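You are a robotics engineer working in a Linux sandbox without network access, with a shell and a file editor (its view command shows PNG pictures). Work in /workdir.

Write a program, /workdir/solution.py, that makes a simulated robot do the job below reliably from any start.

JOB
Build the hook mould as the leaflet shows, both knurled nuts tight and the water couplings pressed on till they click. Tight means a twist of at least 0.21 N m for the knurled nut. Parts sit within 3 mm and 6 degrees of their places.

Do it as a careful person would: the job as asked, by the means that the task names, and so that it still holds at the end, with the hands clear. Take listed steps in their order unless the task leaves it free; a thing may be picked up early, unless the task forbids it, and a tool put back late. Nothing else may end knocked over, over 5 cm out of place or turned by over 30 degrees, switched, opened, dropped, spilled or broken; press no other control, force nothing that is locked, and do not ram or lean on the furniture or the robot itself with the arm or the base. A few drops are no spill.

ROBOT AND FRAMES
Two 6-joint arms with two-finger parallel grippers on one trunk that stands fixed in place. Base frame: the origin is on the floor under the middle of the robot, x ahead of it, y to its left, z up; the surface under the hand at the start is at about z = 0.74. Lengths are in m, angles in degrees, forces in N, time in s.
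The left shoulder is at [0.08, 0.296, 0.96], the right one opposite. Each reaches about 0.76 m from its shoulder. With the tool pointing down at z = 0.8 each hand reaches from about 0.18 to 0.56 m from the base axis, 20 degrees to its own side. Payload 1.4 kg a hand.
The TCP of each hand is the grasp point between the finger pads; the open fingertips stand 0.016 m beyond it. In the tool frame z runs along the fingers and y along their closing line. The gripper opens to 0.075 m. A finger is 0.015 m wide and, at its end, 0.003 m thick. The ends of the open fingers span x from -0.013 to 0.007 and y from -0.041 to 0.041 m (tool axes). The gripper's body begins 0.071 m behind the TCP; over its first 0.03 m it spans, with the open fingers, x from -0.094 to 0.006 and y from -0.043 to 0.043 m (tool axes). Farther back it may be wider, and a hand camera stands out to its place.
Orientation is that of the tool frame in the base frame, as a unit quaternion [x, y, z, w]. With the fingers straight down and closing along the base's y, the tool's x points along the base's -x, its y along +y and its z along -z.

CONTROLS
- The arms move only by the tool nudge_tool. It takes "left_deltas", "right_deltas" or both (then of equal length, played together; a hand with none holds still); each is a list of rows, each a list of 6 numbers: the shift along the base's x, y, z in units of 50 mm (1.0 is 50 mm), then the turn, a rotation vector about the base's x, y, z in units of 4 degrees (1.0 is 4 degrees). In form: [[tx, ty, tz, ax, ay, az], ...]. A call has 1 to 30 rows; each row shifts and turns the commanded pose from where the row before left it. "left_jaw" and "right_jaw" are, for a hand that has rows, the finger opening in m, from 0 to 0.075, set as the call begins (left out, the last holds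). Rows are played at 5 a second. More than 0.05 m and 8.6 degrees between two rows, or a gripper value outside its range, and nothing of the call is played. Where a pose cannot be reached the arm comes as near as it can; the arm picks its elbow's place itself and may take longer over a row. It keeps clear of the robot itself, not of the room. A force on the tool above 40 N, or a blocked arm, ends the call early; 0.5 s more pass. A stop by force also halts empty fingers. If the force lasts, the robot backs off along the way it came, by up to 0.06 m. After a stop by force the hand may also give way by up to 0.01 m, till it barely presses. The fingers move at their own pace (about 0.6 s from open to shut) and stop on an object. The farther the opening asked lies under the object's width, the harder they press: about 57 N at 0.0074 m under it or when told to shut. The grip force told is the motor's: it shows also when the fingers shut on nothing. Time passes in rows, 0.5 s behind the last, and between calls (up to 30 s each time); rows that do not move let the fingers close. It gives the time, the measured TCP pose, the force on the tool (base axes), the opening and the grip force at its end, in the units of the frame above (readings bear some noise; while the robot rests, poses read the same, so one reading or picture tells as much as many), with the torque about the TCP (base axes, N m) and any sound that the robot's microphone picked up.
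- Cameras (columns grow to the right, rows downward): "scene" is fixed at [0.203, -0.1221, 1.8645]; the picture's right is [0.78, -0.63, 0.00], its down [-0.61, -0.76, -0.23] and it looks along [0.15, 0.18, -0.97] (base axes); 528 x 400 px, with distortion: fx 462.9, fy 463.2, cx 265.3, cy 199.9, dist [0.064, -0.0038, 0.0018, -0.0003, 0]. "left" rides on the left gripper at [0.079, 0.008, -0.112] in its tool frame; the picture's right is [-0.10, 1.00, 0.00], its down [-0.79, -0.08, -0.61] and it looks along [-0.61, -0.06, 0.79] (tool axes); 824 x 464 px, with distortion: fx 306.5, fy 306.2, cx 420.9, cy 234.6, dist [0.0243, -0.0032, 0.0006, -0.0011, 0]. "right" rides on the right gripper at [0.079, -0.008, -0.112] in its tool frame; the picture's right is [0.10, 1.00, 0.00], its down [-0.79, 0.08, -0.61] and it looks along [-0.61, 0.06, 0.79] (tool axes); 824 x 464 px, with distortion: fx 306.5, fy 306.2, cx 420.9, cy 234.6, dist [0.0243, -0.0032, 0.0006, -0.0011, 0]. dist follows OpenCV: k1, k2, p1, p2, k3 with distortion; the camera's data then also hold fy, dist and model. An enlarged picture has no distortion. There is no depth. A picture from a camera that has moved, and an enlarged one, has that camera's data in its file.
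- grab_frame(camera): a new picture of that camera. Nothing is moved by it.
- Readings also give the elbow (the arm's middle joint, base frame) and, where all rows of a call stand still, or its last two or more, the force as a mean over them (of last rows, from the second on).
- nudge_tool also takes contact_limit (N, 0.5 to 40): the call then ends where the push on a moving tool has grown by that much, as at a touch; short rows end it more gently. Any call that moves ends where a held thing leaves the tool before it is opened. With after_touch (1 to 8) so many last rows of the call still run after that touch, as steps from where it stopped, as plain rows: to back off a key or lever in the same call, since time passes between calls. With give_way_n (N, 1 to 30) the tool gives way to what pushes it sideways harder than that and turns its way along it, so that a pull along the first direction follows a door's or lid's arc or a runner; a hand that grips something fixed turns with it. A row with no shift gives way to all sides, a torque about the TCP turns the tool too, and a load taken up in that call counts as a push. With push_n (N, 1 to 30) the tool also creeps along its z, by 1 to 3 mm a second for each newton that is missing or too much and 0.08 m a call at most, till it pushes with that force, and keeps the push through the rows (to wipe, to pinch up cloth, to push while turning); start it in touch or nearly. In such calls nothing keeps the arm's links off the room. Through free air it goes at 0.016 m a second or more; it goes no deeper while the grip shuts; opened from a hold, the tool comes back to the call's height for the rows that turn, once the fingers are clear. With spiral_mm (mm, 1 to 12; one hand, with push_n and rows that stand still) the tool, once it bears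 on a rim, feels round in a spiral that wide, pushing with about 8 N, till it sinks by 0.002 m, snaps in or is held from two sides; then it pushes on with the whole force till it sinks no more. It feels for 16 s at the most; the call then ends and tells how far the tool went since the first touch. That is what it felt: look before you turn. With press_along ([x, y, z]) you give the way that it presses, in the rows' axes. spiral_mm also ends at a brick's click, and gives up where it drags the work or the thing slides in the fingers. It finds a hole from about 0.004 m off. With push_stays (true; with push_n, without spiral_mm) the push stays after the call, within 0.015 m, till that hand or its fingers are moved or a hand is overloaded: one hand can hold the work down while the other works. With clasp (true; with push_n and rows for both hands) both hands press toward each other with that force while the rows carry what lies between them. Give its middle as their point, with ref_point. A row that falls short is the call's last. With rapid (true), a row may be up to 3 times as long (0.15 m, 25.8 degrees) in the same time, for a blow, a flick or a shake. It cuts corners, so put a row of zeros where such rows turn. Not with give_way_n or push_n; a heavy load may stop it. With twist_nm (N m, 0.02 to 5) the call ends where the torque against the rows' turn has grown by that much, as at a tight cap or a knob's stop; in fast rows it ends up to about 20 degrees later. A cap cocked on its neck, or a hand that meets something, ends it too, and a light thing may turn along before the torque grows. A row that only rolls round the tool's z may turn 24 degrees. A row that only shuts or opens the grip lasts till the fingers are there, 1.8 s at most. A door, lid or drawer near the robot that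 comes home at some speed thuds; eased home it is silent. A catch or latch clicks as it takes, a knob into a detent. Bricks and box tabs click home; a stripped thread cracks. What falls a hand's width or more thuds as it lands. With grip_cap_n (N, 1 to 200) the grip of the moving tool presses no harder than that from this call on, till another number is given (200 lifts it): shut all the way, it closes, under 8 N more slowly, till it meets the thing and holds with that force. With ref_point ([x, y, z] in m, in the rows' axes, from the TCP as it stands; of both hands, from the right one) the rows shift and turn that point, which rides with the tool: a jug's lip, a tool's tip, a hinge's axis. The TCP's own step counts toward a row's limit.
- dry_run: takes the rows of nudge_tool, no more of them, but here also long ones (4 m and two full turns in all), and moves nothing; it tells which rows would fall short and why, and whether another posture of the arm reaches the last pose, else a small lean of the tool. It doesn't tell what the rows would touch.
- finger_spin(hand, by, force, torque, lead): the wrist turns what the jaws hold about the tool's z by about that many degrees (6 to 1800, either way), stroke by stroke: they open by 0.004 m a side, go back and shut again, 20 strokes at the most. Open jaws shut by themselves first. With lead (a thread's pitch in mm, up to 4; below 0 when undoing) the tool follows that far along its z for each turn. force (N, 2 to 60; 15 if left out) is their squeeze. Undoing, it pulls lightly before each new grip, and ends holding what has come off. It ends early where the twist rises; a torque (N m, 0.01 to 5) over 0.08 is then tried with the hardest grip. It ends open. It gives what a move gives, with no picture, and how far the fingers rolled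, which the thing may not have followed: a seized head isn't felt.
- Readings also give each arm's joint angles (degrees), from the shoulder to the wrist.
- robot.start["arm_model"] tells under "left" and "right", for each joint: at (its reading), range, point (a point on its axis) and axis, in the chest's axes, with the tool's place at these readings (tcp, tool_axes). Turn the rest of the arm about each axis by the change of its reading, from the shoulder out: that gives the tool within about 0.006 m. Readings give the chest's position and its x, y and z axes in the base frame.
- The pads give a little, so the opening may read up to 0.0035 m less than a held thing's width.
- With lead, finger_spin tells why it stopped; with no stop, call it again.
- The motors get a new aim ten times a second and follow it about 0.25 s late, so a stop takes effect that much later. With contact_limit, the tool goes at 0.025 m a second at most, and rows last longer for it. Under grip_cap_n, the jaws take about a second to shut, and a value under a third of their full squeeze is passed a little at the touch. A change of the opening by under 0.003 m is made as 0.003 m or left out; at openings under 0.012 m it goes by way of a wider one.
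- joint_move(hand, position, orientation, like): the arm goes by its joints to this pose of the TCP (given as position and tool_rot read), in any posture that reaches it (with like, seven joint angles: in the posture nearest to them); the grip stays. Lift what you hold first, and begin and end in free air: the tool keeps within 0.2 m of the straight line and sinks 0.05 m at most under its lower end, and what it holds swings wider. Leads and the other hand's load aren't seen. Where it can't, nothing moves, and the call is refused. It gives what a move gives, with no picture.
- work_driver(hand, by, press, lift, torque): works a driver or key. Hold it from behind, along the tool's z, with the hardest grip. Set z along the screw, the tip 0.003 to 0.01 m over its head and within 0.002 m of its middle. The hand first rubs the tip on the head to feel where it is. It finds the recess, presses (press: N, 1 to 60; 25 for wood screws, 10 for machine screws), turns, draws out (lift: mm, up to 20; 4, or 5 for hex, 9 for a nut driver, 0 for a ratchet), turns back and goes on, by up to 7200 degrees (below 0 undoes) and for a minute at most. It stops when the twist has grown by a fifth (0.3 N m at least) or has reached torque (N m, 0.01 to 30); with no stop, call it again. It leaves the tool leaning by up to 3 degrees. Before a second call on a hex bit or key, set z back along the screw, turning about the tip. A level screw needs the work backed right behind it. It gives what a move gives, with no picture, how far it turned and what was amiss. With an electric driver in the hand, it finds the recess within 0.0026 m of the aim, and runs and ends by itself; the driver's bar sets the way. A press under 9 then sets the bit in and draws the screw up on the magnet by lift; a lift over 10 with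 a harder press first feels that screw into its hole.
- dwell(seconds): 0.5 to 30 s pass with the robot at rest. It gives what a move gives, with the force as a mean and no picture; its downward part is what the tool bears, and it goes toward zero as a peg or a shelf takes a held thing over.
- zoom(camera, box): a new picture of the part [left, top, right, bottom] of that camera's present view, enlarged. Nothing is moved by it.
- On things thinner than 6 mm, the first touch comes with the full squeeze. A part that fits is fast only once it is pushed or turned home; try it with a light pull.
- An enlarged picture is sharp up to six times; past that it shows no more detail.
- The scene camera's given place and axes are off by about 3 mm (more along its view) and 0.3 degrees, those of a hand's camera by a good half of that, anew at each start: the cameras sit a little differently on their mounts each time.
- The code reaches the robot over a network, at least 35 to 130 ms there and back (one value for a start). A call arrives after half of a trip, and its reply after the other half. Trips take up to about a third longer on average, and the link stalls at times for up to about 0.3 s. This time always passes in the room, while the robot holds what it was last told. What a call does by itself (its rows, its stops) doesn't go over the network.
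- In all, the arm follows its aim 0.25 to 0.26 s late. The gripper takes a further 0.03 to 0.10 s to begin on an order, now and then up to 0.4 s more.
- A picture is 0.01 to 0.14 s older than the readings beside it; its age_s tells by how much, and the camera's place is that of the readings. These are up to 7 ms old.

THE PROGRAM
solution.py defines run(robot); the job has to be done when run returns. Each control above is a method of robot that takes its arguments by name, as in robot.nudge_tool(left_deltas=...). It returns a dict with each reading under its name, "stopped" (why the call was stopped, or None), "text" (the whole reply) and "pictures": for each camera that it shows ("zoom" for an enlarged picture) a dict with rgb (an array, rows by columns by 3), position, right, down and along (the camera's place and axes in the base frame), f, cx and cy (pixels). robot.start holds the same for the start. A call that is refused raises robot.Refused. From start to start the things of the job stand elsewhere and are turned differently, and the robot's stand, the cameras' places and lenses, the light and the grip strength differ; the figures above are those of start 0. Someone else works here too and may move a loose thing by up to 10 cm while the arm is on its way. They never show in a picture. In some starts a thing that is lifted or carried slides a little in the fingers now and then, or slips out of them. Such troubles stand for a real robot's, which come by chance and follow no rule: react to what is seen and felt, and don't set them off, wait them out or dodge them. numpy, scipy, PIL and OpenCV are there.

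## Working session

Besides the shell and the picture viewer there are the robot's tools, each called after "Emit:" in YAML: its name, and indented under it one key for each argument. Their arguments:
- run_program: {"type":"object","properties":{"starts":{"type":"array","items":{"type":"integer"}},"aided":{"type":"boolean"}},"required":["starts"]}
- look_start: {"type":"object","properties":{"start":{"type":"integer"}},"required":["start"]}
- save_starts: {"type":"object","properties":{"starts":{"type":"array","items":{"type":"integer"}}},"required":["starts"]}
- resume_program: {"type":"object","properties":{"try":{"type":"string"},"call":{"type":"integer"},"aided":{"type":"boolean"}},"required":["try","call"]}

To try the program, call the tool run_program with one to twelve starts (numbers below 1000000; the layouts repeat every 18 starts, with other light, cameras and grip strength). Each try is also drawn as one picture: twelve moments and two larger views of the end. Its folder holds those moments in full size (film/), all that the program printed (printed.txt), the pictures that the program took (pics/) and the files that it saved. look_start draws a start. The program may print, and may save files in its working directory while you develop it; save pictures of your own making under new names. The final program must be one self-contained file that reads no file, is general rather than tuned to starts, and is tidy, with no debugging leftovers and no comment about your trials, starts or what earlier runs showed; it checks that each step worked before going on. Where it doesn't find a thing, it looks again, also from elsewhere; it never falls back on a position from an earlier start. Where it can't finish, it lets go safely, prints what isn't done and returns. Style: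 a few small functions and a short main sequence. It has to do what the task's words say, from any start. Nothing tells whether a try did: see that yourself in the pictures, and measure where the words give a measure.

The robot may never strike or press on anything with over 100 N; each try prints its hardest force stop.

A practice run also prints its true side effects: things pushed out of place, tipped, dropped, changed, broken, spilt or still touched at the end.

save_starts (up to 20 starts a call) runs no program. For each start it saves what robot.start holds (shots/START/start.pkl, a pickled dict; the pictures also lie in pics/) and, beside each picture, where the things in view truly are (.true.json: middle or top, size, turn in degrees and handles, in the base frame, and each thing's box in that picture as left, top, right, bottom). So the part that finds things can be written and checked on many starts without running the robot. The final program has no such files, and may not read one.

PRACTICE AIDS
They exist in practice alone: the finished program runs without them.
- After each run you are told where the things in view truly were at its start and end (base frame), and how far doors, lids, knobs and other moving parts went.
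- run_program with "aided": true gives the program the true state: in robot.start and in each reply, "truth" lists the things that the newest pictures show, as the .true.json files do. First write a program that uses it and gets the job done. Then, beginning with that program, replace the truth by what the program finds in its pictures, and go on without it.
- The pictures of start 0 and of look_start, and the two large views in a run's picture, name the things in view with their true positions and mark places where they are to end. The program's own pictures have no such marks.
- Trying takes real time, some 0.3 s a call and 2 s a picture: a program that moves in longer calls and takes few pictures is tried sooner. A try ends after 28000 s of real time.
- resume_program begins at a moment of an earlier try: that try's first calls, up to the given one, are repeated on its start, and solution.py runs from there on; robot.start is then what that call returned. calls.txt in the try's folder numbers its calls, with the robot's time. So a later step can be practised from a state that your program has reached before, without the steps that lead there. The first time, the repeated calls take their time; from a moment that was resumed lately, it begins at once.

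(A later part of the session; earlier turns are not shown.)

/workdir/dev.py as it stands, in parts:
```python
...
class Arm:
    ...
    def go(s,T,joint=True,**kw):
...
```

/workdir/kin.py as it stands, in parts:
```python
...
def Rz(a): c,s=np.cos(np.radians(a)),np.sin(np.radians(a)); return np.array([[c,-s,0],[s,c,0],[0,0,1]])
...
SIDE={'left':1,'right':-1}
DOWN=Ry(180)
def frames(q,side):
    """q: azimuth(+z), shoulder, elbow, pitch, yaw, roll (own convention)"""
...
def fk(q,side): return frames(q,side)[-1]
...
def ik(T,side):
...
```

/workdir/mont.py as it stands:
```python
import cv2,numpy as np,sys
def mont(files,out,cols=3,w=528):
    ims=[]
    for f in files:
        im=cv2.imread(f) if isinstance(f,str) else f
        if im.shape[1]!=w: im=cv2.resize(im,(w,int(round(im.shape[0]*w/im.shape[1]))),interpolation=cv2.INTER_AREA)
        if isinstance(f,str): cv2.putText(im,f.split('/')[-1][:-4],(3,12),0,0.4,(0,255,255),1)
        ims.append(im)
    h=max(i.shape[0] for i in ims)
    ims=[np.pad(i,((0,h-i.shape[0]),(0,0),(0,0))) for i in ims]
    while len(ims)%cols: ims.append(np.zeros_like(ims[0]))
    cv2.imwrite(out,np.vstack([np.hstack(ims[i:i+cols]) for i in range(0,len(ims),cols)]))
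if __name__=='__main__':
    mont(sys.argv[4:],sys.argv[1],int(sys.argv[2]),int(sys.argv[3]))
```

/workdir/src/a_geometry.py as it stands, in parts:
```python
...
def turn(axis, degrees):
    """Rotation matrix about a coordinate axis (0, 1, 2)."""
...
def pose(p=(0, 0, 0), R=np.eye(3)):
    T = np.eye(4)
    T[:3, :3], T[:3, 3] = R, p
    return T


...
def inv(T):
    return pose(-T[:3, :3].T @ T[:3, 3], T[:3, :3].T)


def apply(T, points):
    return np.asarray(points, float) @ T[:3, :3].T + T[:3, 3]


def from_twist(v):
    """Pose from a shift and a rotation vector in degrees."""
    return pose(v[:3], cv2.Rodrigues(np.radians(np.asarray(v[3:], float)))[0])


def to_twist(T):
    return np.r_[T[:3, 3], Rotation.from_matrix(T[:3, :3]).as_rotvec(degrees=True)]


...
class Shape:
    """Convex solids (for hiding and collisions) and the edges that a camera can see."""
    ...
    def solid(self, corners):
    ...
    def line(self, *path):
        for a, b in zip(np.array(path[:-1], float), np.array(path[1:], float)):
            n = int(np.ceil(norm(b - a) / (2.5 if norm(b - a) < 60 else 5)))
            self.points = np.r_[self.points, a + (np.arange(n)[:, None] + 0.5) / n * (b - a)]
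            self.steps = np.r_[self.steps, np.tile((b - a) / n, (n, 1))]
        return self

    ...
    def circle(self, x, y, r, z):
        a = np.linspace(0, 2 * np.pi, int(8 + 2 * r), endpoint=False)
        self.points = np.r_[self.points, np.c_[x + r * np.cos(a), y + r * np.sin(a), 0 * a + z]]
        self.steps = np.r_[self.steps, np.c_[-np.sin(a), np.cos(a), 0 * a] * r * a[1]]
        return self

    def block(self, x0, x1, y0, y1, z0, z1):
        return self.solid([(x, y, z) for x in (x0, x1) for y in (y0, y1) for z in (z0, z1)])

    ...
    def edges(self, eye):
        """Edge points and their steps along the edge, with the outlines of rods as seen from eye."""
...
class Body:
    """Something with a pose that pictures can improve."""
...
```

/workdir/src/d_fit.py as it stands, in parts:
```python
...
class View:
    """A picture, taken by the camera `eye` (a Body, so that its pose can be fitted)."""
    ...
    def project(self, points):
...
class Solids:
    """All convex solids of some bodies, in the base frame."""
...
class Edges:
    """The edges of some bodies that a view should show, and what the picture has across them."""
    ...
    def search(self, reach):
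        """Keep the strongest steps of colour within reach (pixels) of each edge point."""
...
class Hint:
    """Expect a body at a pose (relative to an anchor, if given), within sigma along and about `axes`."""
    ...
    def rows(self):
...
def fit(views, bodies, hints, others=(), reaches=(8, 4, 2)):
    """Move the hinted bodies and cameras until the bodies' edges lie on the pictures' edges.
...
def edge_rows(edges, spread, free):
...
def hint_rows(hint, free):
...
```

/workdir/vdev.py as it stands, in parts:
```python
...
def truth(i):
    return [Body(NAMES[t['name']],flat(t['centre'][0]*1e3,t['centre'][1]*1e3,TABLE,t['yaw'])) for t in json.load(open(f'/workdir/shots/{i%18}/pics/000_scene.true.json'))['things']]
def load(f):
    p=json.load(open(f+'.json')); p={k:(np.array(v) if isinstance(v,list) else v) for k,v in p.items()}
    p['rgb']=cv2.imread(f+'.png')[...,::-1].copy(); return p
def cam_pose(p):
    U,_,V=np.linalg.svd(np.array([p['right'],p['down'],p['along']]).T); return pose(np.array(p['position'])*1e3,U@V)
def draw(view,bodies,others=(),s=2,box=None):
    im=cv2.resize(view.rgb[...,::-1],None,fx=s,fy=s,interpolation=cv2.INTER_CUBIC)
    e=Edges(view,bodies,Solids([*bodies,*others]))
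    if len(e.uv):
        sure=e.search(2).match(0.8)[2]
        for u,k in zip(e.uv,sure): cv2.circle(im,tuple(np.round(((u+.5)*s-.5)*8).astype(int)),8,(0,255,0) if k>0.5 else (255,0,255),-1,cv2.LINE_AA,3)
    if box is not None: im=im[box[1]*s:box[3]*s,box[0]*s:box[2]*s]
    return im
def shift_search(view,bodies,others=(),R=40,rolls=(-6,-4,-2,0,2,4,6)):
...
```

View /workdir/tmp/z14.png

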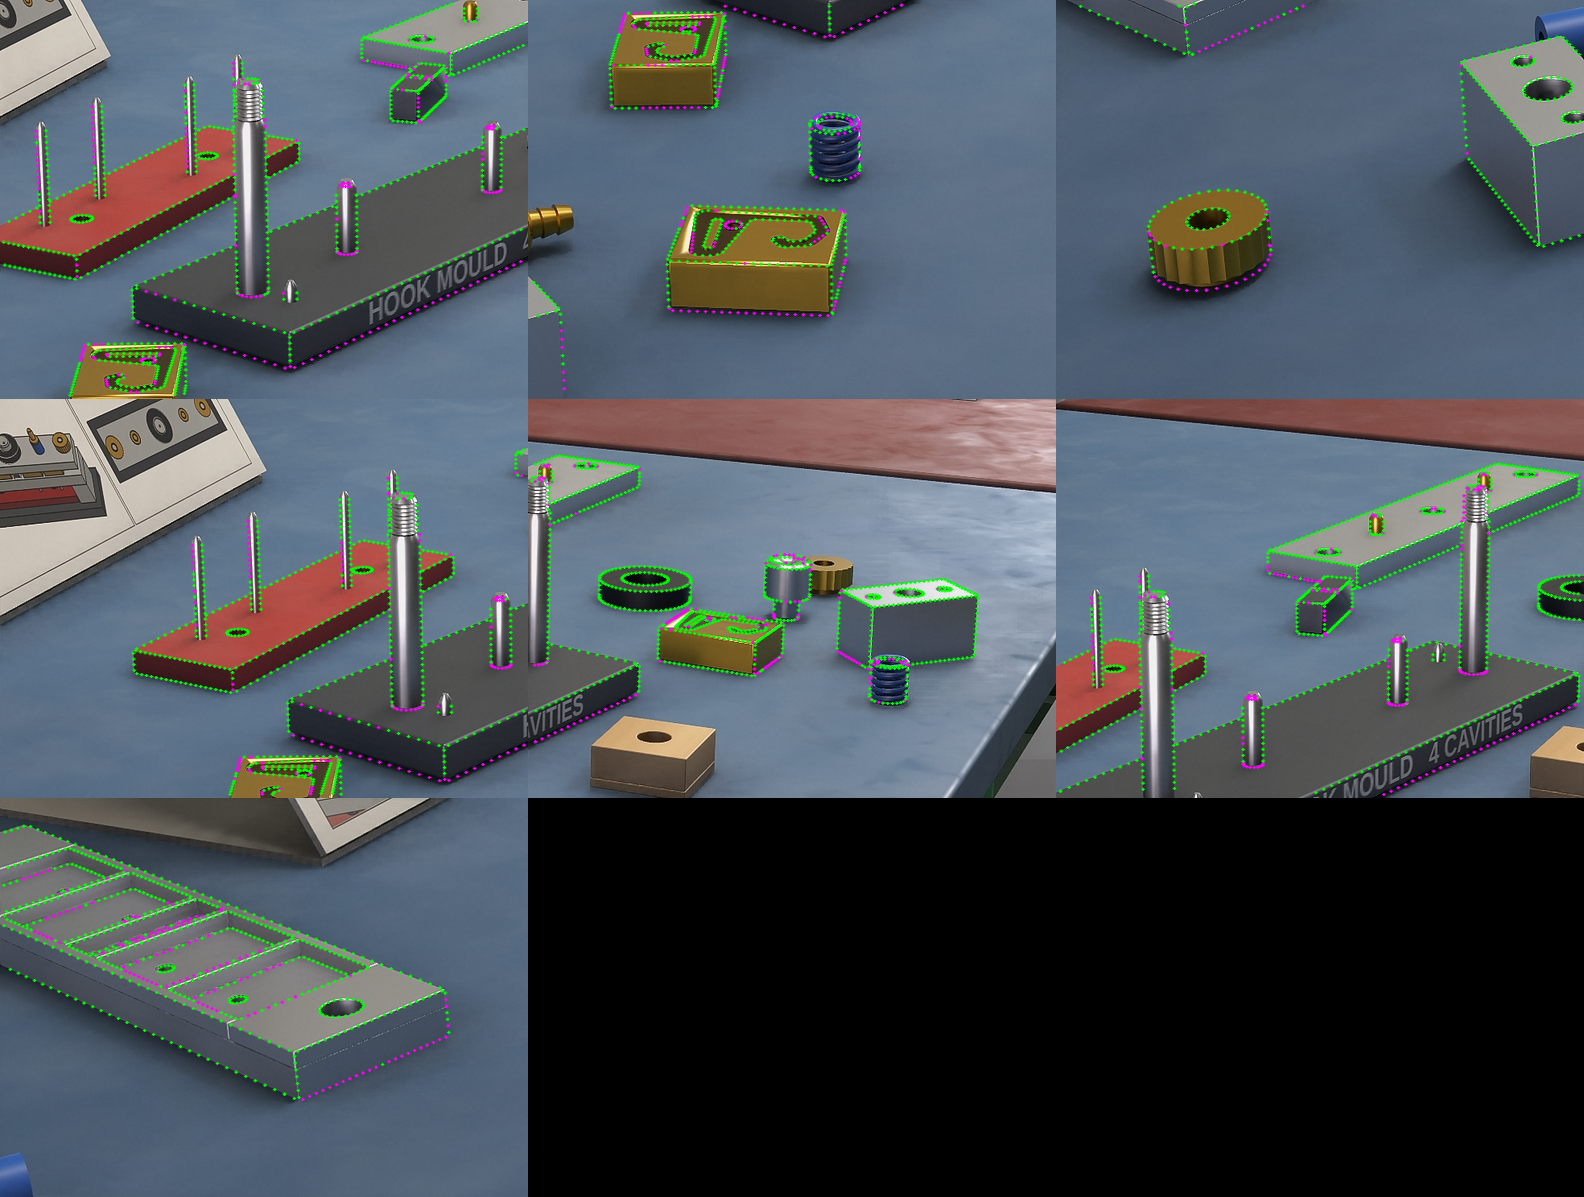

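```bash
cd /workdir; cat >> vdev.py <<'EOF'
def read_pose(r,h): return pose(np.array(r[h+'_position'])*1e3,Rotation.from_quat(r[h+'_tool_rot']).as_matrix())
FD=dict(tx0=-5,tx1=6,tz=15.5,to=2.6,ti=0,kz=-9,ko=7,bz=-44,bo=20,bx=-45,bz2=-22,bi=1,kx=6,bx1=6)
def finger_shape(gap,grow=0.0,d=FD):
    s=Shape(); g=grow
    for k in (-1,1):
        y=lambda v:k*(gap/2+v)
        s.solid([(x,y(t),16+g) for x in (-5-g,7+g) for t in (-g,3+g)]+[(x,y(t),-9) for x in (-30-g,7+g) for t in (-g,7+g)])
        s.solid([(x,y(t),-9) for x in (-30-g,7+g) for t in (-g,7+g)]+[(x,y(t),-44) for x in (-72-g,7+g) for t in (-g,21+g)])
        s.block(-94-g,7+g,y(-g),y(21+g),-60,-43)
    s.block(-94-g,7+g,-43-g,43+g,-101,-54+g)
    return s
def finger_edges(gap,d=FD):
    s=Shape().block(0,1,0,1,-300,-299)
    for k in (-1,1):
        y=lambda v:k*(gap/2+v)
        s.line((d['tx1'],y(d['to']),d['tz']-1.5),(d['kx'],y(d['ko']),d['kz']),(d['bx1'],y(d['bo']),d['bz']))
        s.line((d['tx1'],y(d['to']*.8),d['tz']),(d['tx1'],y(d['to']*.2),d['tz']))
        s.line((d['tx1']-1,y(d['ti']),d['tz']),(d['tx0'],y(d['ti']),d['tz']),(d['bx'],y(d['bi']),d['bz2']))
    return s
EOF
cat > t_mount.py <<'EOF'
from vdev import *
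from mont import mont
np.set_printoptions(precision=4)
for h in ('left','right'):
    X=[]
    for i in range(18):
        s=pickle.load(open(f'shots/{i}/start.pkl','rb'))
        X.append(to_twist(inv(read_pose(s,h))@cam_pose(s['pictures'][h])))
    print(h,np.mean(X,0),np.std(X,0))
    print(from_twist(np.mean(X,0)))
D=pickle.load(open('runs/010_start12/data.pkl','rb'))
ims=[]
for h,k in (('left',3),('left',-1),('right',3),('right',-2)):
    e=D[h][k]; T=e['read'].copy();T[:3,3]*=1e3
    v=View(e['pic'],Body('cam',cam_pose(e['pic'])))
    im=draw(v,[Body('f',T,finger_edges(e['gap']*1e3))],s=2)
    for c in finger_shape(e['gap']*1e3,1.0).corners:
        cv2.polylines(im,[cv2.convexHull((v.project(apply(T,c))*2).astype(np.int32))],True,(0,255,255),1)
    ims.append(im[300:,300:1400])
mont(ims,'tmp/z.png',2,790)
EOF
python3 t_mount.py
```

```text
left [  78.9958    7.7233 -111.9627  -28.4113  -31.3607   91.7754] [0.8323 0.695  0.1967 0.0748 0.0678 0.0753]
[[  -0.0977   -0.7873   -0.6088   78.9958]
 [   0.9952   -0.0771   -0.06      7.7233]
 [   0.0003   -0.6118    0.791  -111.9627]
 [   0.        0.        0.        1.    ]]
right [  79.1027   -7.753  -111.9661  -30.5624  -27.739    81.1251] [0.8174 0.7309 0.1919 0.0625 0.0881 0.0602]
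[[   0.0969   -0.787    -0.6093   79.1027]
 [   0.9953    0.0767    0.0593   -7.753 ]
 [   0.0001   -0.6122    0.7907 -111.9661]
 [   0.        0.        0.        1.    ]]
```

View /workdir/tmp/z.png

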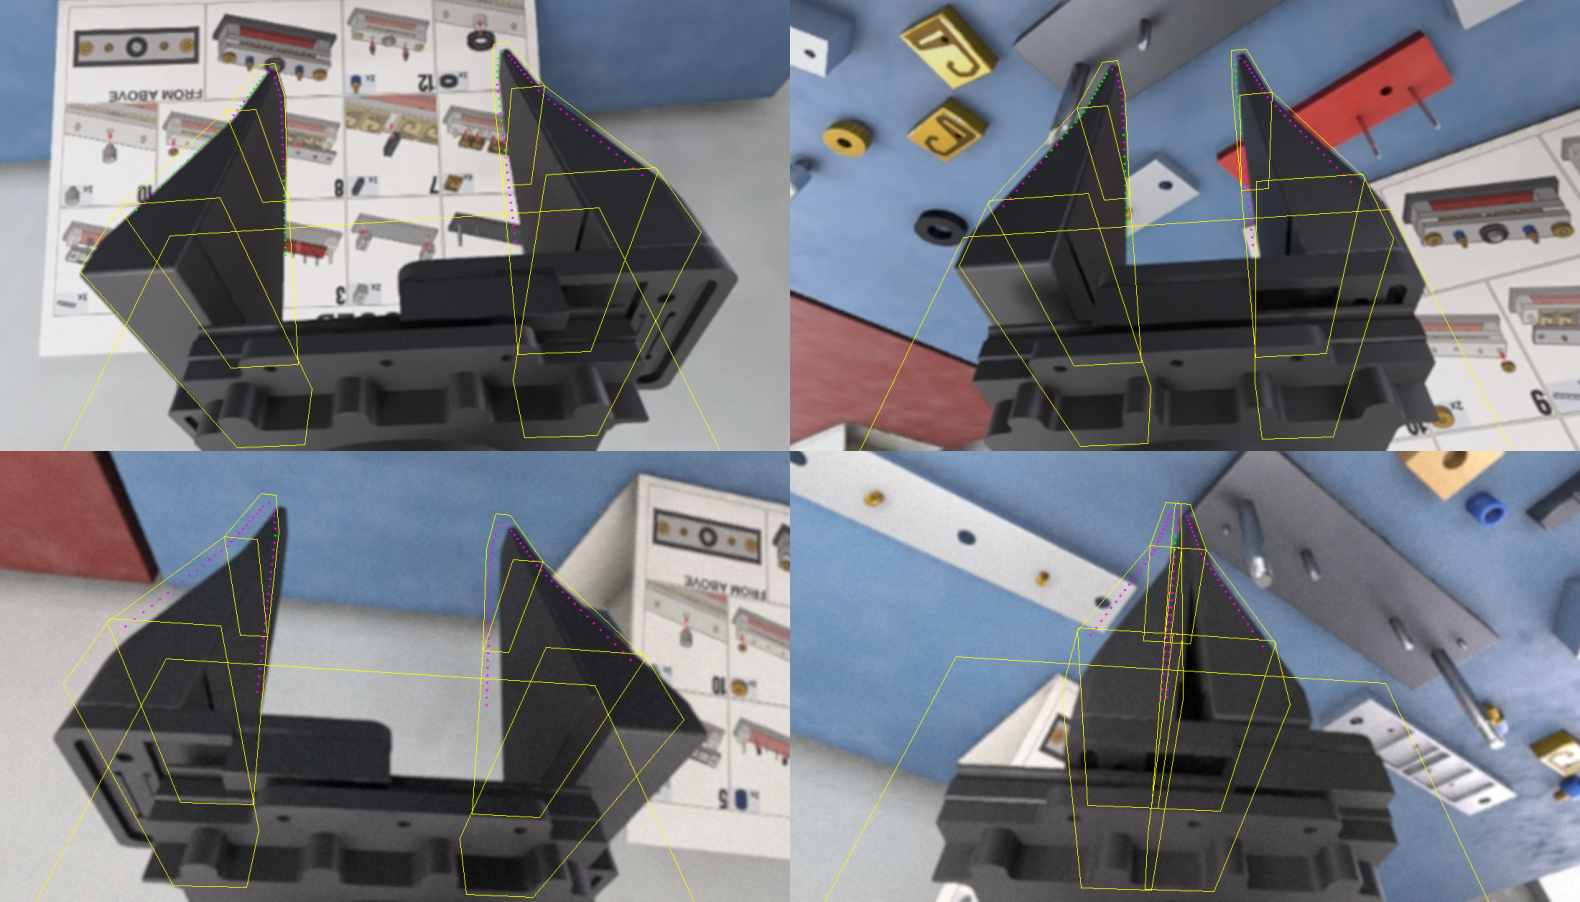

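```bash
cd /workdir; cat > t_mount2.py <<'EOF'
from vdev import *
from mont import mont
ids=list(range(18))+[18,19,22,28,1000,1001]
ims=[]
MOUNT={'left':from_twist([79,7.75,-112,-28.41,-31.36,91.78]),'right':from_twist([79,-7.75,-112,-30.56,-27.74,81.13])}
for h in ('left','right'):
    A=[];out=[]
    for i in ids:
        s=pickle.load(open(f'shots/{i}/start.pkl','rb'));p=s['pictures'][h]
        eye=Body('cam',MOUNT[h].copy());v=View(p,eye);f=Body('f',np.eye(4),finger_edges(s[h+'_finger_gap']*1e3))
        r=fit([v],[f],[Hint(eye,[2,2,2,.2,.2,.2])],reaches=(10,6,4,3))
        out.append(np.r_[eye.pose[:3,3]-MOUNT[h][:3,3],(inv(read_pose(s,h))@cam_pose(p))[:3,3]-MOUNT[h][:3,3],r.share[f]])
        A.append(p['rgb'].astype(float))
    out=np.array(out);print(h,out[:8],out.mean(0),out.std(0),np.corrcoef(out[:,:6].T)[:3,3:].diagonal(),sep='\n')
    ims.append(cv2.resize(np.median(A,0)[160:400,180:680,::-1].astype(np.uint8),None,fx=1.58,fy=1.58))
mont(ims,'tmp/z.png',2,790)
EOF
python3 t_mount2.py
```

```text
left
[[-0.37  1.24  0.98 -1.09 -0.52  0.24  0.77]
 [-0.19  1.49 -0.26 -1.13  0.48  0.13  0.73]
 [ 1.4   1.59 -2.53 -0.92  1.07  0.21  0.69]
 [-5.01  1.58  2.07  0.72  0.79 -0.24  0.7 ]
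 [-1.81 -0.77 -0.7  -0.7   0.6  -0.27  0.74]
 [-1.09 -0.04 -0.48  0.49 -0.6   0.01  0.74]
 [-2.32  0.76  1.78 -1.67  0.27  0.25  0.69]
 [-0.35 -0.17 -1.3   0.91 -0.56  0.01  0.68]]
[-1.16  0.39  0.2   0.09  0.    0.04  0.73]
[1.57 0.84 1.33 0.76 0.79 0.18 0.02]
[-0.21 -0.13 -0.06]
right
[[-2.94  0.6   2.18 -1.2  -0.48  0.19  0.69]
 [-4.02 -1.02  2.83 -0.77  0.66  0.09  0.72]
 [-1.7  -0.22 -0.69 -0.86  0.68  0.41  0.7 ]
 [ 1.07  0.51 -1.62  0.94  0.91  0.02  0.7 ]
 [ 0.3  -0.42  0.28 -0.55  0.79 -0.06  0.7 ]
 [-3.14 -0.22  1.33  0.83 -0.72 -0.03  0.76]
 [ 0.35 -0.41 -1.77 -1.14  0.56  0.14  0.75]
 [ 0.1   0.69 -0.07  0.88 -0.63 -0.05  0.75]]
[-1.32  0.23  0.52  0.18  0.02 -0.01  0.72]
[1.64 1.05 1.95 0.74 0.82 0.2  0.02]
[ 0.23 -0.17 -0.11]
```

```bash
cd /workdir; cat > t_cal.py <<'EOF'
from vdev import *
import kin
from mont import mont
def mm(T): T=T.copy();T[:3,3]*=1e3;return T
def ikmm(T,side): T=T.copy();T[:3,3]/=1e3;return kin.ik(T,side)
res={}
for st in (12,5,14):
    D=pickle.load(open(f'runs/010_start{st}/data.pkl','rb')); B=truth(st); recs=[]
    for h in D:
        X=np.array([to_twist(inv(mm(e['read']))@cam_pose(e['pic'])) for e in D[h]]); print(st,h,X.mean(0),X.std(0))
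        for e in D[h]:
            T0=cam_pose(e['pic']);eye=Body('cam',T0.copy());v=View(e['pic'],eye);F=[Body('f',mm(e['read']),finger_shape(e['gap']*1e3,3))]
            shift_search(v,B,F)
            F[0].pose=eye.pose@inv(T0)@mm(e['read'])
            r=fit([v],B,[Hint(eye,[10,10,10,3,3,3]),Hint(F[0],[.01]*6,anchor=eye)],F,reaches=(12,8,4,3))
            tot=sum(r.seen.values());sh=sum(r.share[b]*r.seen[b] for b in B)/(tot+1e-6)
            if sh>0.45 and tot>80: recs.append((h,e,v,F,T0))
            else: print('bad',h,sh,tot)
    # bundle adjustment
    T00=[b.pose.copy() for b in B]
    for it in range(3):
        acc={b:[] for b in B}
        for b,T in zip(B,T00):
            free={b:slice(0,6)};rows=[hint_rows(Hint(b,[.5,.5,.01,.01,.01,.5],T),free)]
            for h,e,v,F,T0 in recs:
                E=Edges(v,[b],Solids(B+F))
                if len(E.uv): rows.append(edge_rows(E.search(3),1.2,free))
            J=np.vstack([j for j,_ in rows]);r=np.concatenate([r for _,r in rows]);b.pose=b.pose@from_twist(np.linalg.solve(J.T@J,J.T@r))
        out=[]
        for h,e,v,F,T0 in recs:
            r=fit([v],B,[Hint(v.eye,[10,10,10,3,3,3])],F,reaches=(3,2))
            tot=sum(r.seen.values());sh=sum(r.share[b]*r.seen[b] for b in B)/(tot+1e-6)
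            out.append(dict(h=h,given=T0,true=v.eye.pose.copy(),read=mm(e['read']),cmd=mm(e['cmd']),q=e['q'],tag=e['tag'],share=sh,cov=r.covariance[v.eye],gap=e['gap'],idx=[x is e for x in D[h]].index(True)))
    res[st]=(out,[(b.kind,b.pose) for b in B])
    for o in out[::9]: print(o['h'],to_twist(inv(o['read'])@o['true']@inv(o['given'])@o['read']),round(o['share'],2),np.sqrt(o['cov'].diagonal()))
    del D,recs
pickle.dump(res,open('tmp/cal.pkl','wb'))
EOF
time python3 t_cal.py
```

```text
12 left [  79.67    8.38 -111.83  -28.45  -31.4    91.9 ] [0.57 0.69 0.23 0.07 0.06 0.06]
12 right [  78.49   -6.82 -112.04  -30.59  -27.8    81.23] [0.57 0.52 0.2  0.06 0.08 0.05]
left [ 1.91 -2.8  -2.86  1.1  -1.37  1.43] 0.75 [0.23 0.32 0.12 0.05 0.02 0.01]
left [-0.67 -1.25 -2.68  0.24 -2.11  1.33] 0.73 [0.27 0.29 0.17 0.04 0.03 0.01]
left [-0.25  0.88 -3.75 -1.99 -0.5   1.8 ] 0.75 [0.37 0.59 0.23 0.08 0.05 0.05]
right [ 2.34 -5.19 -1.41  1.06  2.22 -2.65] 0.7 [0.3  0.42 0.4  0.05 0.04 0.02]
right [ 2.64 -8.82 -3.11 -0.1   2.26 -2.83] 0.7 [0.43 0.38 0.24 0.08 0.08 0.03]
right [  0.36 -13.38   0.46   2.71   1.91  -2.77] 0.7 [0.14 0.21 0.08 0.04 0.02 0.01]
5 left [  79.12    7.07 -112.02  -28.35  -31.39   91.81] [0.54 0.26 0.26 0.07 0.07 0.06]
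5 right [  79.62   -7.85 -112.15  -30.55  -27.66   81.19] [0.31 0.48 0.2  0.08 0.04 0.05]
left [ 0.25  2.21 -1.43  0.98  0.59  2.65] 0.77 [0.23 0.3  0.13 0.05 0.02 0.01]
left [-2.33 -0.67 -0.9   1.58 -0.95  2.77] 0.77 [0.18 0.2  0.09 0.03 0.02 0.01]
left [-3.83  3.57 -1.15 -0.89 -1.78  2.73] 0.76 [0.48 0.44 0.21 0.07 0.07 0.05]
right [-1.14  2.46 -0.4  -1.24  0.13  1.58] 0.74 [0.28 0.48 0.24 0.06 0.03 0.02]
right [-2.9   1.01  1.44 -1.27 -0.45  1.67] 0.7 [0.23 0.21 0.11 0.05 0.04 0.02]
right [ 0.74 -1.08  1.25 -0.58  0.88  1.47] 0.73 [0.16 0.21 0.08 0.04 0.02 0.01]
14 left [  78.7     6.76 -111.75  -28.51  -31.38   91.77] [0.62 0.39 0.35 0.08 0.1  0.07]
14 right [  79.85   -8.36 -112.06  -30.58  -27.79   81.11] [0.39 0.61 0.31 0.1  0.08 0.06]
left [ 1.96  1.56 -1.49  1.08 -0.19 -1.64] 0.78 [0.24 0.31 0.13 0.05 0.03 0.01]
left [ 0.6  -0.11 -1.05  1.15 -1.46 -1.53] 0.76 [0.31 0.28 0.22 0.04 0.04 0.02]
left [ 2.03  1.74 -3.69 -1.39 -1.29 -1.36] 0.81 [0.22 0.46 0.29 0.06 0.04 0.03]
right [-0.95  3.93  3.97 -0.42 -0.61 -1.38] 0.7 [0.32 0.33 0.43 0.04 0.04 0.02]
right [-5.58  2.25  4.   -0.28 -0.46 -1.26] 0.77 [0.32 0.35 0.1  0.07 0.06 0.02]
right [-1.67  3.18  5.6   0.   -0.07 -1.41] 0.77 [0.17 0.24 0.08 0.04 0.02 0.01]
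real	1m24.445s
user	2m9.783s
sys	0m0.785s
```

```bash
cd /workdir; cat > t_cal2.py <<'EOF'
from vdev import *
import kin
res=pickle.load(open('tmp/cal.pkl','rb'))
def mm(T): T=T.copy();T[:3,3]*=1e3;return T
def ikmm(T,side): T=T.copy();T[:3,3]/=1e3;return kin.ik(T,side)
MOUNT={'left':from_twist([79,7.75,-112,-28.41,-31.36,91.78]),'right':from_twist([79,-7.75,-112,-30.56,-27.74,81.13])}
def torques(q,side):
    F=[mm(T) for T in kin.frames(q,side)]
    masses=[(F[1],(0,0,130),1.2),(F[2],(0,0,130),1.0),(F[3],(0,0,50),0.45),(F[4],(0,0,30),0.4),(F[5],(0,0,90),0.5)]
    ax=[2,1,1,1,0,2];t=np.zeros(6)
    for j in range(6):
        for k,(T,c,m) in enumerate(masses):
            if k+1>=j: t[j]+=np.cross(apply(T,c)-F[j][:3,3],[0,0,-9.81*m])@F[j][:3,ax[j]]/1e3
    return t
def model(x,o,use):
    side=kin.SIDE[o['h']];q=o['qr']
    dq=x[:6].copy()
    if 'g' in use: dq=dq+x[18:24]*o['tq']
    if 'b' in use: dq=dq+x[24:30]*o['dir']
    if 's' in use: dq=dq+x[30:36]*(q-o['q0'])/50
    if 'B' in use: dq=dq+x[36:42]*np.tanh(o['tq']/0.05)
    B=pose((60,300*side,960))
    return B@from_twist(x[6:12])@inv(B)@mm(kin.fk(q+dq,side))@MOUNT[o['h']]@from_twist(x[12:18])
SIG=np.r_[[3]*6,[2,2,2,.3,.3,.01],[1.5,1.5,1.5,.2,.2,.2],[1]*6,[1]*6,[1]*6,[1]*6]
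for st,(out,_) in res.items():
  for h in ('left','right'):
    O=[o for o in out if o['h']==h];side=kin.SIDE[h]
    d=np.array([np.r_[o['given'][:3,3]-(o['read']@MOUNT[h])[:3,3]] for o in O])
    for o in O: o['qr']=ikmm(o['read'],side);o['tq']=torques(o['qr'],side);o['lag']=ikmm(o['cmd'],side)-o['qr'];o['q0']=np.array([0,20,90,70,0,0])
    prev=None
    for o in O: o['dir']=np.sign(o['qr']-prev['qr']) if prev else np.zeros(6); prev=o
    k=0
    for o in O:
        if o['tag']=='rep': o['dir']=-(1-2*(k%2))*np.array([1,1,-1,1,1,1]);k+=1
        if o['tag'] in('shut','half'): o['dir']=np.array([1,1,-1,1,1,1])
    print(st,h,'givenoff',d.mean(0),d.std(0))
    for use in ('','g','gb','gbs','gbB'):
        def err(x,O=O): return np.array([to_twist(inv(model(x,o,use)@inv(MOUNT[h]))@o['true']@inv(MOUNT[h])) for o in O])
        s=least_squares(lambda x:np.r_[(err(x)/[.4,.4,.3,.08,.08,.06]).ravel(),x/SIG],np.zeros(42),method='lm',max_nfev=150)
        print('  ',use,'rms',err(s.x).std(0),*( ['\n     off',s.x[:6],'base',s.x[6:12],'cam',s.x[12:18],'\n     g',s.x[18:24],'b',s.x[24:30]] if use=='gb' else []))
    for o in O:
        if o['tag']=='rep' and st==12: print('   rep lag',o['lag'],'true-read',ikmm(o['true']@inv(MOUNT[h]),side)-o['qr'])
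EOF
time OMP_NUM_THREADS=1 python3 t_cal2.py
```

```text
12 left givenoff [-0.09  1.18 -0.22] [0.22 0.42 0.25]
    rms [0.66 0.41 0.37 0.15 0.17 0.1 ]
   g rms [0.59 0.42 0.39 0.1  0.15 0.1 ]
   gb rms [0.52 0.44 0.35 0.1  0.12 0.09] 
     off [ 0.16 -0.04 -0.35 -1.57  0.61  1.75] base [-6.04 -0.14 -2.34  0.01 -0.76  0.  ] cam [ 0.52  2.55 -3.82 -0.15 -0.04 -0.04] 
     g [0.   0.05 0.13 0.11 0.84 0.  ] b [-0.05 -0.03  0.03 -0.03 -0.07 -0.02]
   gbs rms [0.53 0.4  0.34 0.09 0.12 0.09]
   gbB rms [0.5  0.48 0.34 0.09 0.12 0.09]
   rep lag [ 0.01 -0.71  0.14  0.17 -0.26 -0.37] true-read [-0.31 -1.55  1.96 -1.9   0.21  1.2 ]
   rep lag [ 0.34  0.72 -1.1   0.88  0.3   0.21] true-read [-0.38 -1.68  1.91 -1.87  0.11  1.2 ]
   rep lag [-0.37 -0.26  0.12 -0.07 -0.44 -0.28] true-read [-0.33 -1.57  2.01 -1.88  0.18  1.23]
   rep lag [ 0.1   0.11  0.18 -0.18  0.04  0.31] true-read [-0.43 -1.73  2.04 -2.01  0.06  1.17]
12 right givenoff [-0.28  1.21  0.06] [0.21 0.32 0.25]
    rms [1.48 1.27 0.97 0.49 0.38 0.17]
   g rms [1.38 1.21 0.89 0.48 0.36 0.16]
   gb rms [1.37 1.24 0.85 0.46 0.35 0.12] 
     off [ 0.28  0.85 -1.84  3.6   0.41 -2.19] base [11.13  0.82 -4.52  0.17 -1.52  0.  ] cam [-0.55 -1.03 -0.42  0.25 -0.27 -0.19] 
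     g [0.   0.08 0.18 0.36 2.43 0.  ] b [-0.07 -0.09 -0.03 -0.12 -0.02 -0.03]
   gbs rms [1.31 1.17 0.87 0.43 0.32 0.12]
   gbB rms [1.38 1.33 0.85 0.43 0.35 0.12]
   rep lag [ 0.19 -0.54  0.39 -0.61 -0.1  -0.02] true-read [ 0.11  3.98 -5.96  5.57  1.95 -2.38]
   rep lag [ 0.23  0.67 -0.5   0.18 -0.    0.36] true-read [-0.28  3.3  -5.1   4.97  1.58 -2.5 ]
   rep lag [-0.15 -0.64 -0.06 -0.14 -0.32 -0.13] true-read [ 0.04  3.98 -6.06  5.66  1.96 -2.39]
   rep lag [ 0.15  0.51 -0.7   0.22  0.11  0.05] true-read [-0.26  3.56 -5.47  5.15  1.71 -2.52]
5 left givenoff [-0.63 -0.57  0.02] [0.24 0.25 0.26]
    rms [0.93 0.7  0.68 0.16 0.25 0.12]
   g rms [0.81 0.59 0.49 0.1  0.22 0.12]
   gb rms [0.75 0.52 0.48 0.11 0.2  0.1 ] 
     off [ 0.45 -0.51  0.71  0.04  1.76  3.2 ] base [ 1.6  -0.55 -3.05  0.17 -0.84  0.  ] cam [ 1.    1.99 -1.94 -0.06 -0.03 -0.05] 
     g [ 0.    0.09 -0.03  0.41  0.09  0.  ] b [-0.08 -0.01  0.03 -0.06 -0.08 -0.07]
   gbs rms [0.73 0.51 0.46 0.11 0.2  0.09]
   gbB rms [0.74 0.52 0.48 0.11 0.2  0.1 ]
5 right givenoff [-0.51 -0.61  0.12] [0.23 0.24 0.19]
    rms [0.8  0.84 0.64 0.14 0.2  0.15]
   g rms [0.62 0.84 0.57 0.11 0.2  0.14]
   gb rms [0.47 0.66 0.47 0.11 0.16 0.08] 
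     off [-0.37  0.46 -0.78  0.01 -1.46  1.16] base [-0.83 -1.88  0.01 -0.33 -0.44 -0.  ] cam [-1.83  1.57  0.8  -0.07  0.11  0.18] 
     g [0.   0.01 0.17 0.53 0.45 0.  ] b [-0.12  0.    0.03 -0.09 -0.08 -0.09]
   gbs rms [0.47 0.63 0.38 0.11 0.14 0.08]
   gbB rms [0.48 0.67 0.46 0.1  0.15 0.08]
14 left givenoff [-0.46 -1.15 -0.24] [0.24 0.24 0.29]
    rms [0.71 0.75 0.48 0.14 0.17 0.1 ]
   g rms [0.64 0.71 0.45 0.11 0.14 0.1 ]
   gb rms [0.56 0.59 0.38 0.11 0.12 0.07] 
     off [ 0.37  0.51 -0.54 -0.81  1.43 -1.18] base [-3.19  2.7  -0.92  0.09 -1.13  0.  ] cam [ 1.31  1.14 -2.19 -0.09  0.05 -0.03] 
     g [0.   0.04 0.17 0.22 1.39 0.  ] b [-0.1  -0.    0.04 -0.03 -0.03 -0.05]
   gbs rms [0.55 0.59 0.38 0.12 0.12 0.07]
   gbB rms [0.52 0.57 0.38 0.12 0.12 0.07]
14 right givenoff [-0.29 -1.22  0.01] [0.22 0.2  0.24]
    rms [0.67 0.69 0.53 0.11 0.17 0.13]
   g rms [0.52 0.69 0.48 0.08 0.14 0.13]
   gb rms [0.4  0.64 0.45 0.08 0.12 0.11] 
     off [-0.25  0.44 -0.62  0.06 -0.56 -1.52] base [-2.04  1.14 -2.63 -0.22 -0.73 -0.  ] cam [ 0.34 -0.08  4.04 -0.11  0.13  0.07] 
     g [0.   0.03 0.05 0.74 0.64 0.  ] b [-0.07  0.01  0.06 -0.02 -0.06 -0.04]
   gbs rms [0.39 0.65 0.41 0.08 0.1  0.11]
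   gbB rms [0.42 0.63 0.44 0.08 0.1  0.11]
real	0m30.446s
user	0m29.723s
sys	0m0.072s
```

```bash
cd /workdir; cat > t_cal3.py <<'EOF'
exec(open('t_cal2.py').read().split('SIG=')[0])
AX=[2,1,1,1,0,2]
def chain(q,side,E):
    T=pose((60,300*side,960));L=[(0,0,0),(20,0,0),(0,0,264),(0,0,252.2),(0,0,74),(0,0,0)];z=[0,0,-13.76,13.76,0,0]
    for j in range(6): T=T@pose(L[j])@from_twist(E[j])@pose(R=turn(AX[j],q[j]+z[j]))
    return T@pose((44,0,166.3))
for st,(out,_) in res.items():
  for h in ('left','right'):
    O=[o for o in out if o['h']==h];side=kin.SIDE[h]
    for o in O: o['qr']=ikmm(o['read'],side);o['tq']=torques(o['qr'],side)
    prev=None
    for o in O: o['dir']=np.sign(o['qr']-prev['qr']) if prev else np.zeros(6); prev=o
    k=0
    for o in O:
        if o['tag']=='rep': o['dir']=-(1-2*(k%2))*np.array([1,1,-1,1,1,1]);k+=1
        if o['tag'] in('shut','half'): o['dir']=np.array([1,1,-1,1,1,1])
    def model(x,o): 
        q=o['qr'];r=np.radians(q)
        return chain(q+x[:6]+x[6:12]*o['tq']+x[12:18]*o['dir']+x[60:66]*np.sin(r)+x[66:72]*np.cos(r),side,x[24:60].reshape(6,6))@MOUNT[h]@from_twist(x[18:24])
    def err(x): return np.array([to_twist(inv(model(x,o)@inv(MOUNT[h]))@o['true']@inv(MOUNT[h])) for o in O])
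    for name,geo,ecc in (('plain',[.01]*6,.001),('len',[2,2,2,.01,.01,.01],.001),('ecc',[.01]*6,1),('all',[2,2,2,1,1,1],1)):
        SIG=np.r_[[3]*6,[.3]*6,[.2]*6,[1.5,1.5,1.5,.2,.2,.2],geo*6,[ecc]*12]
        s=least_squares(lambda y:np.r_[(err(y*SIG)/[.4,.4,.3,.08,.08,.06]).ravel(),y],np.zeros(72),loss='soft_l1',max_nfev=12);x=s.x*SIG
        print(st,h,name,'rms',err(x).std(0),'med',np.median(np.abs(err(x)),0)*1.48)
        if name=='plain': print('      off',x[:6],'g',x[6:12],'b',x[12:18],'cam',x[18:24])
        if st==12 and h=='right' and name=='plain':
            for o,e in zip(O,err(x)):
                if np.abs(e[:3]).max()>2.5: print('     ',o['idx'],e,o['qr'].round(),round(o['share'],2))
EOF
time OMP_NUM_THREADS=1 python3 t_cal3.py
```

```text
12 left plain rms [1.14 1.31 0.98 0.19 0.19 0.11] med [0.84 1.01 0.82 0.23 0.14 0.08]
      off [-0.15 -2.37  1.07 -1.51  0.35  1.43] g [0.   0.14 0.05 0.08 0.02 0.  ] b [-0.01 -0.03  0.   -0.08 -0.07  0.  ] cam [-0.72 -0.6  -1.35 -0.19 -0.02  0.03]
12 left len rms [0.55 0.53 0.6  0.18 0.15 0.09] med [0.3  0.37 0.34 0.17 0.09 0.08]
12 left ecc rms [1.07 0.97 1.03 0.21 0.19 0.13] med [0.75 0.66 0.71 0.22 0.18 0.15]
12 left all rms [0.79 0.6  0.39 0.1  0.11 0.12] med [0.51 0.27 0.19 0.1  0.06 0.11]
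12 right plain rms [2.47 2.81 1.74 0.56 0.52 0.14] med [3.02 3.19 1.1  0.61 0.4  0.09]
      off [-0.26  2.59 -2.56  3.4   1.06 -2.73] g [ 0.   -0.07 -0.06  0.03 -0.01 -0.  ] b [-0.12 -0.03  0.   -0.05 -0.01 -0.01] cam [-0.59  0.45  0.2   0.03 -0.05 -0.02]
      1 [ 1.83  2.47  4.8  -0.38 -0.75  0.03] [  8.  -9. 108.  82.   0.   8.] 0.7
      2 [-2.54  3.05 -1.08 -0.52 -0.07  0.11] [ 5. 30. 66. 84.  0.  4.] 0.71
      3 [ 0.94  6.44 -0.72 -0.43 -0.06  0.1 ] [ 4. 44. 42. 79.  0.  4.] 0.78
      6 [-3.72  0.54  1.24 -0.52 -0.11 -0.06] [  5.  26.  83.  56. -11. -53.] 0.68
      7 [-3.6  -6.66  4.4   0.86 -0.37 -0.28] [ -17.   -8.  124.   69.   -8. -109.] 0.65
      8 [ 3.35 -3.05  1.17  0.1   0.09 -0.06] [ 40.  10. 116.  52.   7. -23.] 0.77
      9 [ 1.85 -4.51  0.01  0.19  0.04  0.04] [ 45.  23. 100.  58.   5.  13.] 0.7
      11 [ 3.95 -2.9   1.73 -0.06  0.33 -0.05] [ 46.  14. 104.  56.   8. -29.] 0.75
      12 [ 4.99 -3.67  1.91  0.12  0.27 -0.14] [ 49.  13. 109.  52.   7. -20.] 0.76
      14 [-0.16 -5.38 -1.28  0.55 -0.14  0.01] [ 14.  34.  85.  71. -17. -95.] 0.68
      15 [-3.45  2.41 -2.81 -0.19 -0.19 -0.03] [  6.  44.  67.  78.  -8. -11.] 0.68
      17 [2.05 2.74 4.31 1.93 0.57 0.11] [ 37.  40.  65.  65.  -8. -32.] 0.53
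      19 [ 2.4  -3.33  0.91  0.2   0.28 -0.07] [46. 25. 88. 62.  3. 36.] 0.7
      20 [-2.7   0.15  0.13  0.86  0.98  0.04] [34. 38. 72. 70.  0.  4.] 0.58
      22 [-2.86 -0.35 -0.32  0.87  0.96  0.1 ] [34. 38. 73. 70.  0.  4.] 0.57
      25 [-2.77  0.63  0.16  0.91  1.38  0.04] [34. 37. 73. 70. -0.  4.] 0.57
12 right len rms [1.28 1.09 1.   0.57 0.41 0.14] med [1.42 0.75 0.6  0.44 0.43 0.11]
12 right ecc rms [2.17 1.78 1.58 0.55 0.46 0.14] med [2.19 1.29 0.7  0.36 0.26 0.1 ]
12 right all rms [1.49 1.43 0.87 0.49 0.34 0.12] med [1.65 1.22 0.55 0.29 0.16 0.09]
5 left plain rms [0.91 0.93 0.78 0.19 0.26 0.12] med [0.63 1.25 0.49 0.15 0.23 0.09]
      off [ 0.46 -0.75  0.08  0.11  1.55  3.22] g [-0.    0.08  0.04  0.5  -0.31  0.  ] b [-0.09 -0.03  0.01 -0.07 -0.11 -0.05] cam [ 0.61  1.06  0.13 -0.15  0.15  0.08]
5 left len rms [0.81 0.6  0.73 0.19 0.26 0.12] med [0.51 0.47 0.47 0.13 0.16 0.1 ]
5 left ecc rms [0.95 0.91 0.78 0.19 0.25 0.12] med [0.49 1.03 0.44 0.17 0.23 0.09]
5 left all rms [0.77 0.4  0.44 0.09 0.2  0.08] med [0.54 0.38 0.43 0.06 0.09 0.07]
5 right plain rms [0.96 0.79 0.62 0.14 0.29 0.09] med [0.84 0.58 0.66 0.14 0.23 0.08]
      off [-0.6  -0.09 -0.29  0.12 -1.2   0.96] g [ 0.    0.04  0.07  0.05 -0.    0.  ] b [-0.11 -0.02  0.01 -0.08 -0.03 -0.08] cam [-0.75  0.56  0.36 -0.05 -0.02  0.02]
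5 right len rms [0.93 0.75 0.6  0.14 0.28 0.09] med [0.63 0.59 0.51 0.14 0.22 0.08]
5 right ecc rms [0.69 0.78 0.52 0.11 0.23 0.08] med [0.56 0.64 0.46 0.08 0.18 0.08]
5 right all rms [0.44 0.69 0.34 0.11 0.14 0.07] med [0.4  0.48 0.42 0.11 0.12 0.07]
14 left plain rms [0.76 0.99 1.01 0.28 0.23 0.1 ] med [0.75 0.71 0.5  0.24 0.19 0.08]
      off [ 0.39 -1.37  0.3  -1.11  0.98 -1.15] g [0.   0.1  0.2  0.23 0.01 0.  ] b [-0.11 -0.05 -0.04 -0.06 -0.09 -0.04] cam [ 1.1   0.11 -3.53 -0.25  0.14  0.05]
14 left len rms [0.76 0.72 0.9  0.28 0.23 0.11] med [0.66 0.48 0.38 0.27 0.19 0.08]
14 left ecc rms [0.71 0.85 1.   0.28 0.21 0.1 ] med [0.81 0.58 0.39 0.18 0.2  0.1 ]
14 left all rms [0.49 0.62 0.33 0.11 0.1  0.06] med [0.42 0.41 0.24 0.07 0.08 0.06]
14 right plain rms [0.63 0.93 0.63 0.14 0.24 0.12] med [0.47 0.9  0.63 0.09 0.23 0.13]
      off [-0.02 -0.49 -0.66  0.13 -0.24 -1.3 ] g [-0.    0.05  0.11  0.73  0.12 -0.  ] b [-0.07 -0.05 -0.02 -0.06 -0.09 -0.04] cam [ 1.58 -1.63  6.43 -0.11 -0.03 -0.08]
14 right len rms [0.37 0.71 0.49 0.16 0.21 0.12] med [0.27 0.38 0.42 0.09 0.17 0.11]
14 right ecc rms [0.86 0.85 0.6  0.13 0.19 0.12] med [0.71 0.95 0.63 0.09 0.15 0.08]
14 right all rms [0.36 0.57 0.36 0.07 0.1  0.08] med [0.27 0.62 0.34 0.07 0.06 0.05]
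real	1m42.229s
user	1m40.792s
sys	0m0.047s
```

```bash
cd /workdir
cat > solution.py <<'EOF'
import sys; sys.path.insert(0,'/workdir')
from dev import *
np.set_printoptions(precision=2,suppress=True,linewidth=200)
def run(robot):
    a=Arm(robot,'right');log=[]
    T=pose(Rz(40)@DOWN,[0.42,-0.33,0.86]);q0=ik(T,-1)
    a.go(T,right_jaw=0.0)
    def step(q,extra=0):
        T=fk(q,-1);b=a.T
        row=list((T[:3,3]-b[:3,3])/0.05)+list(Rot.from_matrix(T[:3,:3]@b[:3,:3].T).as_rotvec(degrees=True)/4)
        r=robot.nudge_tool(right_deltas=[row]+[[0]*6]*extra);a.T=T
        log.append((q-q0,ik(read_pose(r,'right'),-1)-q0,np.array(r['right_joint angles']),r['right_ft_force']))
    d=np.array([1,1,-1,1,1,1.])
    for k in list(range(0,12))+list(range(12,-12,-1))+list(range(-12,1)): step(q0+d*k*0.15)
    for k in (2,0,-2,0,2,0,-2,0,4,0,0,0,-4,0,0,0): step(q0+d*k)
    for k in (2,0,-2,0): step(q0+d*k,3)
    pickle.dump(log,open('log.pkl','wb'))
    # stiffness against the table
    T=pose(Rz(40)@DOWN,[0.47,-0.38,0.775]);a.go(T)
    for z in np.arange(0.765,0.725,-0.004):
        T=T.copy();T[2,3]=z;r=a.go(T,joint=False);print(round(z,3),r['right_position'],r['right_ft_force'],r['stopped'])
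    T=T.copy();T[2,3]=0.8;r=a.go(T,joint=False);print(r['right_position'])
    r=robot.nudge_tool(right_deltas=[[0,0,-0.5,0,0,0]]*3,contact_limit=5);print(r['text'][:400])
    r=robot.nudge_tool(right_deltas=[[0,0,0.5,0,0,0]]);print(r['right_position'])
    r=robot.nudge_tool(right_deltas=[[0,0,0,0,0,0]]*10,push_n=10);print(r['text'][:700])
    r=robot.nudge_tool(right_deltas=[[0,0,0.5,0,0,0]]);print(r['right_position'])
    t=time.time();r=robot.dry_run(right_deltas=[[-6,1,0,0,0,0]]);print(r,time.time()-t)
EOF
cat > t_fr.py <<'EOF'
import pickle,glob,numpy as np,cv2
ims=[]
for f in sorted(glob.glob('runs/011*/log.pkl')):
    L=pickle.load(open(f,'rb'));c=np.array([l[0] for l in L]);r=np.array([l[1] for l in L])
    im=np.full((260,260*6,3),255,np.uint8)
    for j in range(6):
        P=lambda x,y:(int(260*j+130+x*60),int(130-y*60))
        cv2.line(im,P(-2,-2),P(2,2),(200,200,200))
        for k in range(1,49): cv2.line(im,P(c[k-1,j],r[k-1,j]),P(c[k,j],r[k,j]),(255,0,0));cv2.circle(im,P(c[k,j],r[k,j]),1,(0,0,255))
    ims.append(im)
    np.set_printoptions(precision=2,suppress=True,linewidth=200)
    if len(ims)==1:
        for k in range(49,len(L)): print(c[k,0].round(),r[k]-c[k])
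cv2.imwrite('tmp/z.png',np.vstack(ims))
EOF
```

```text
(no output)
```

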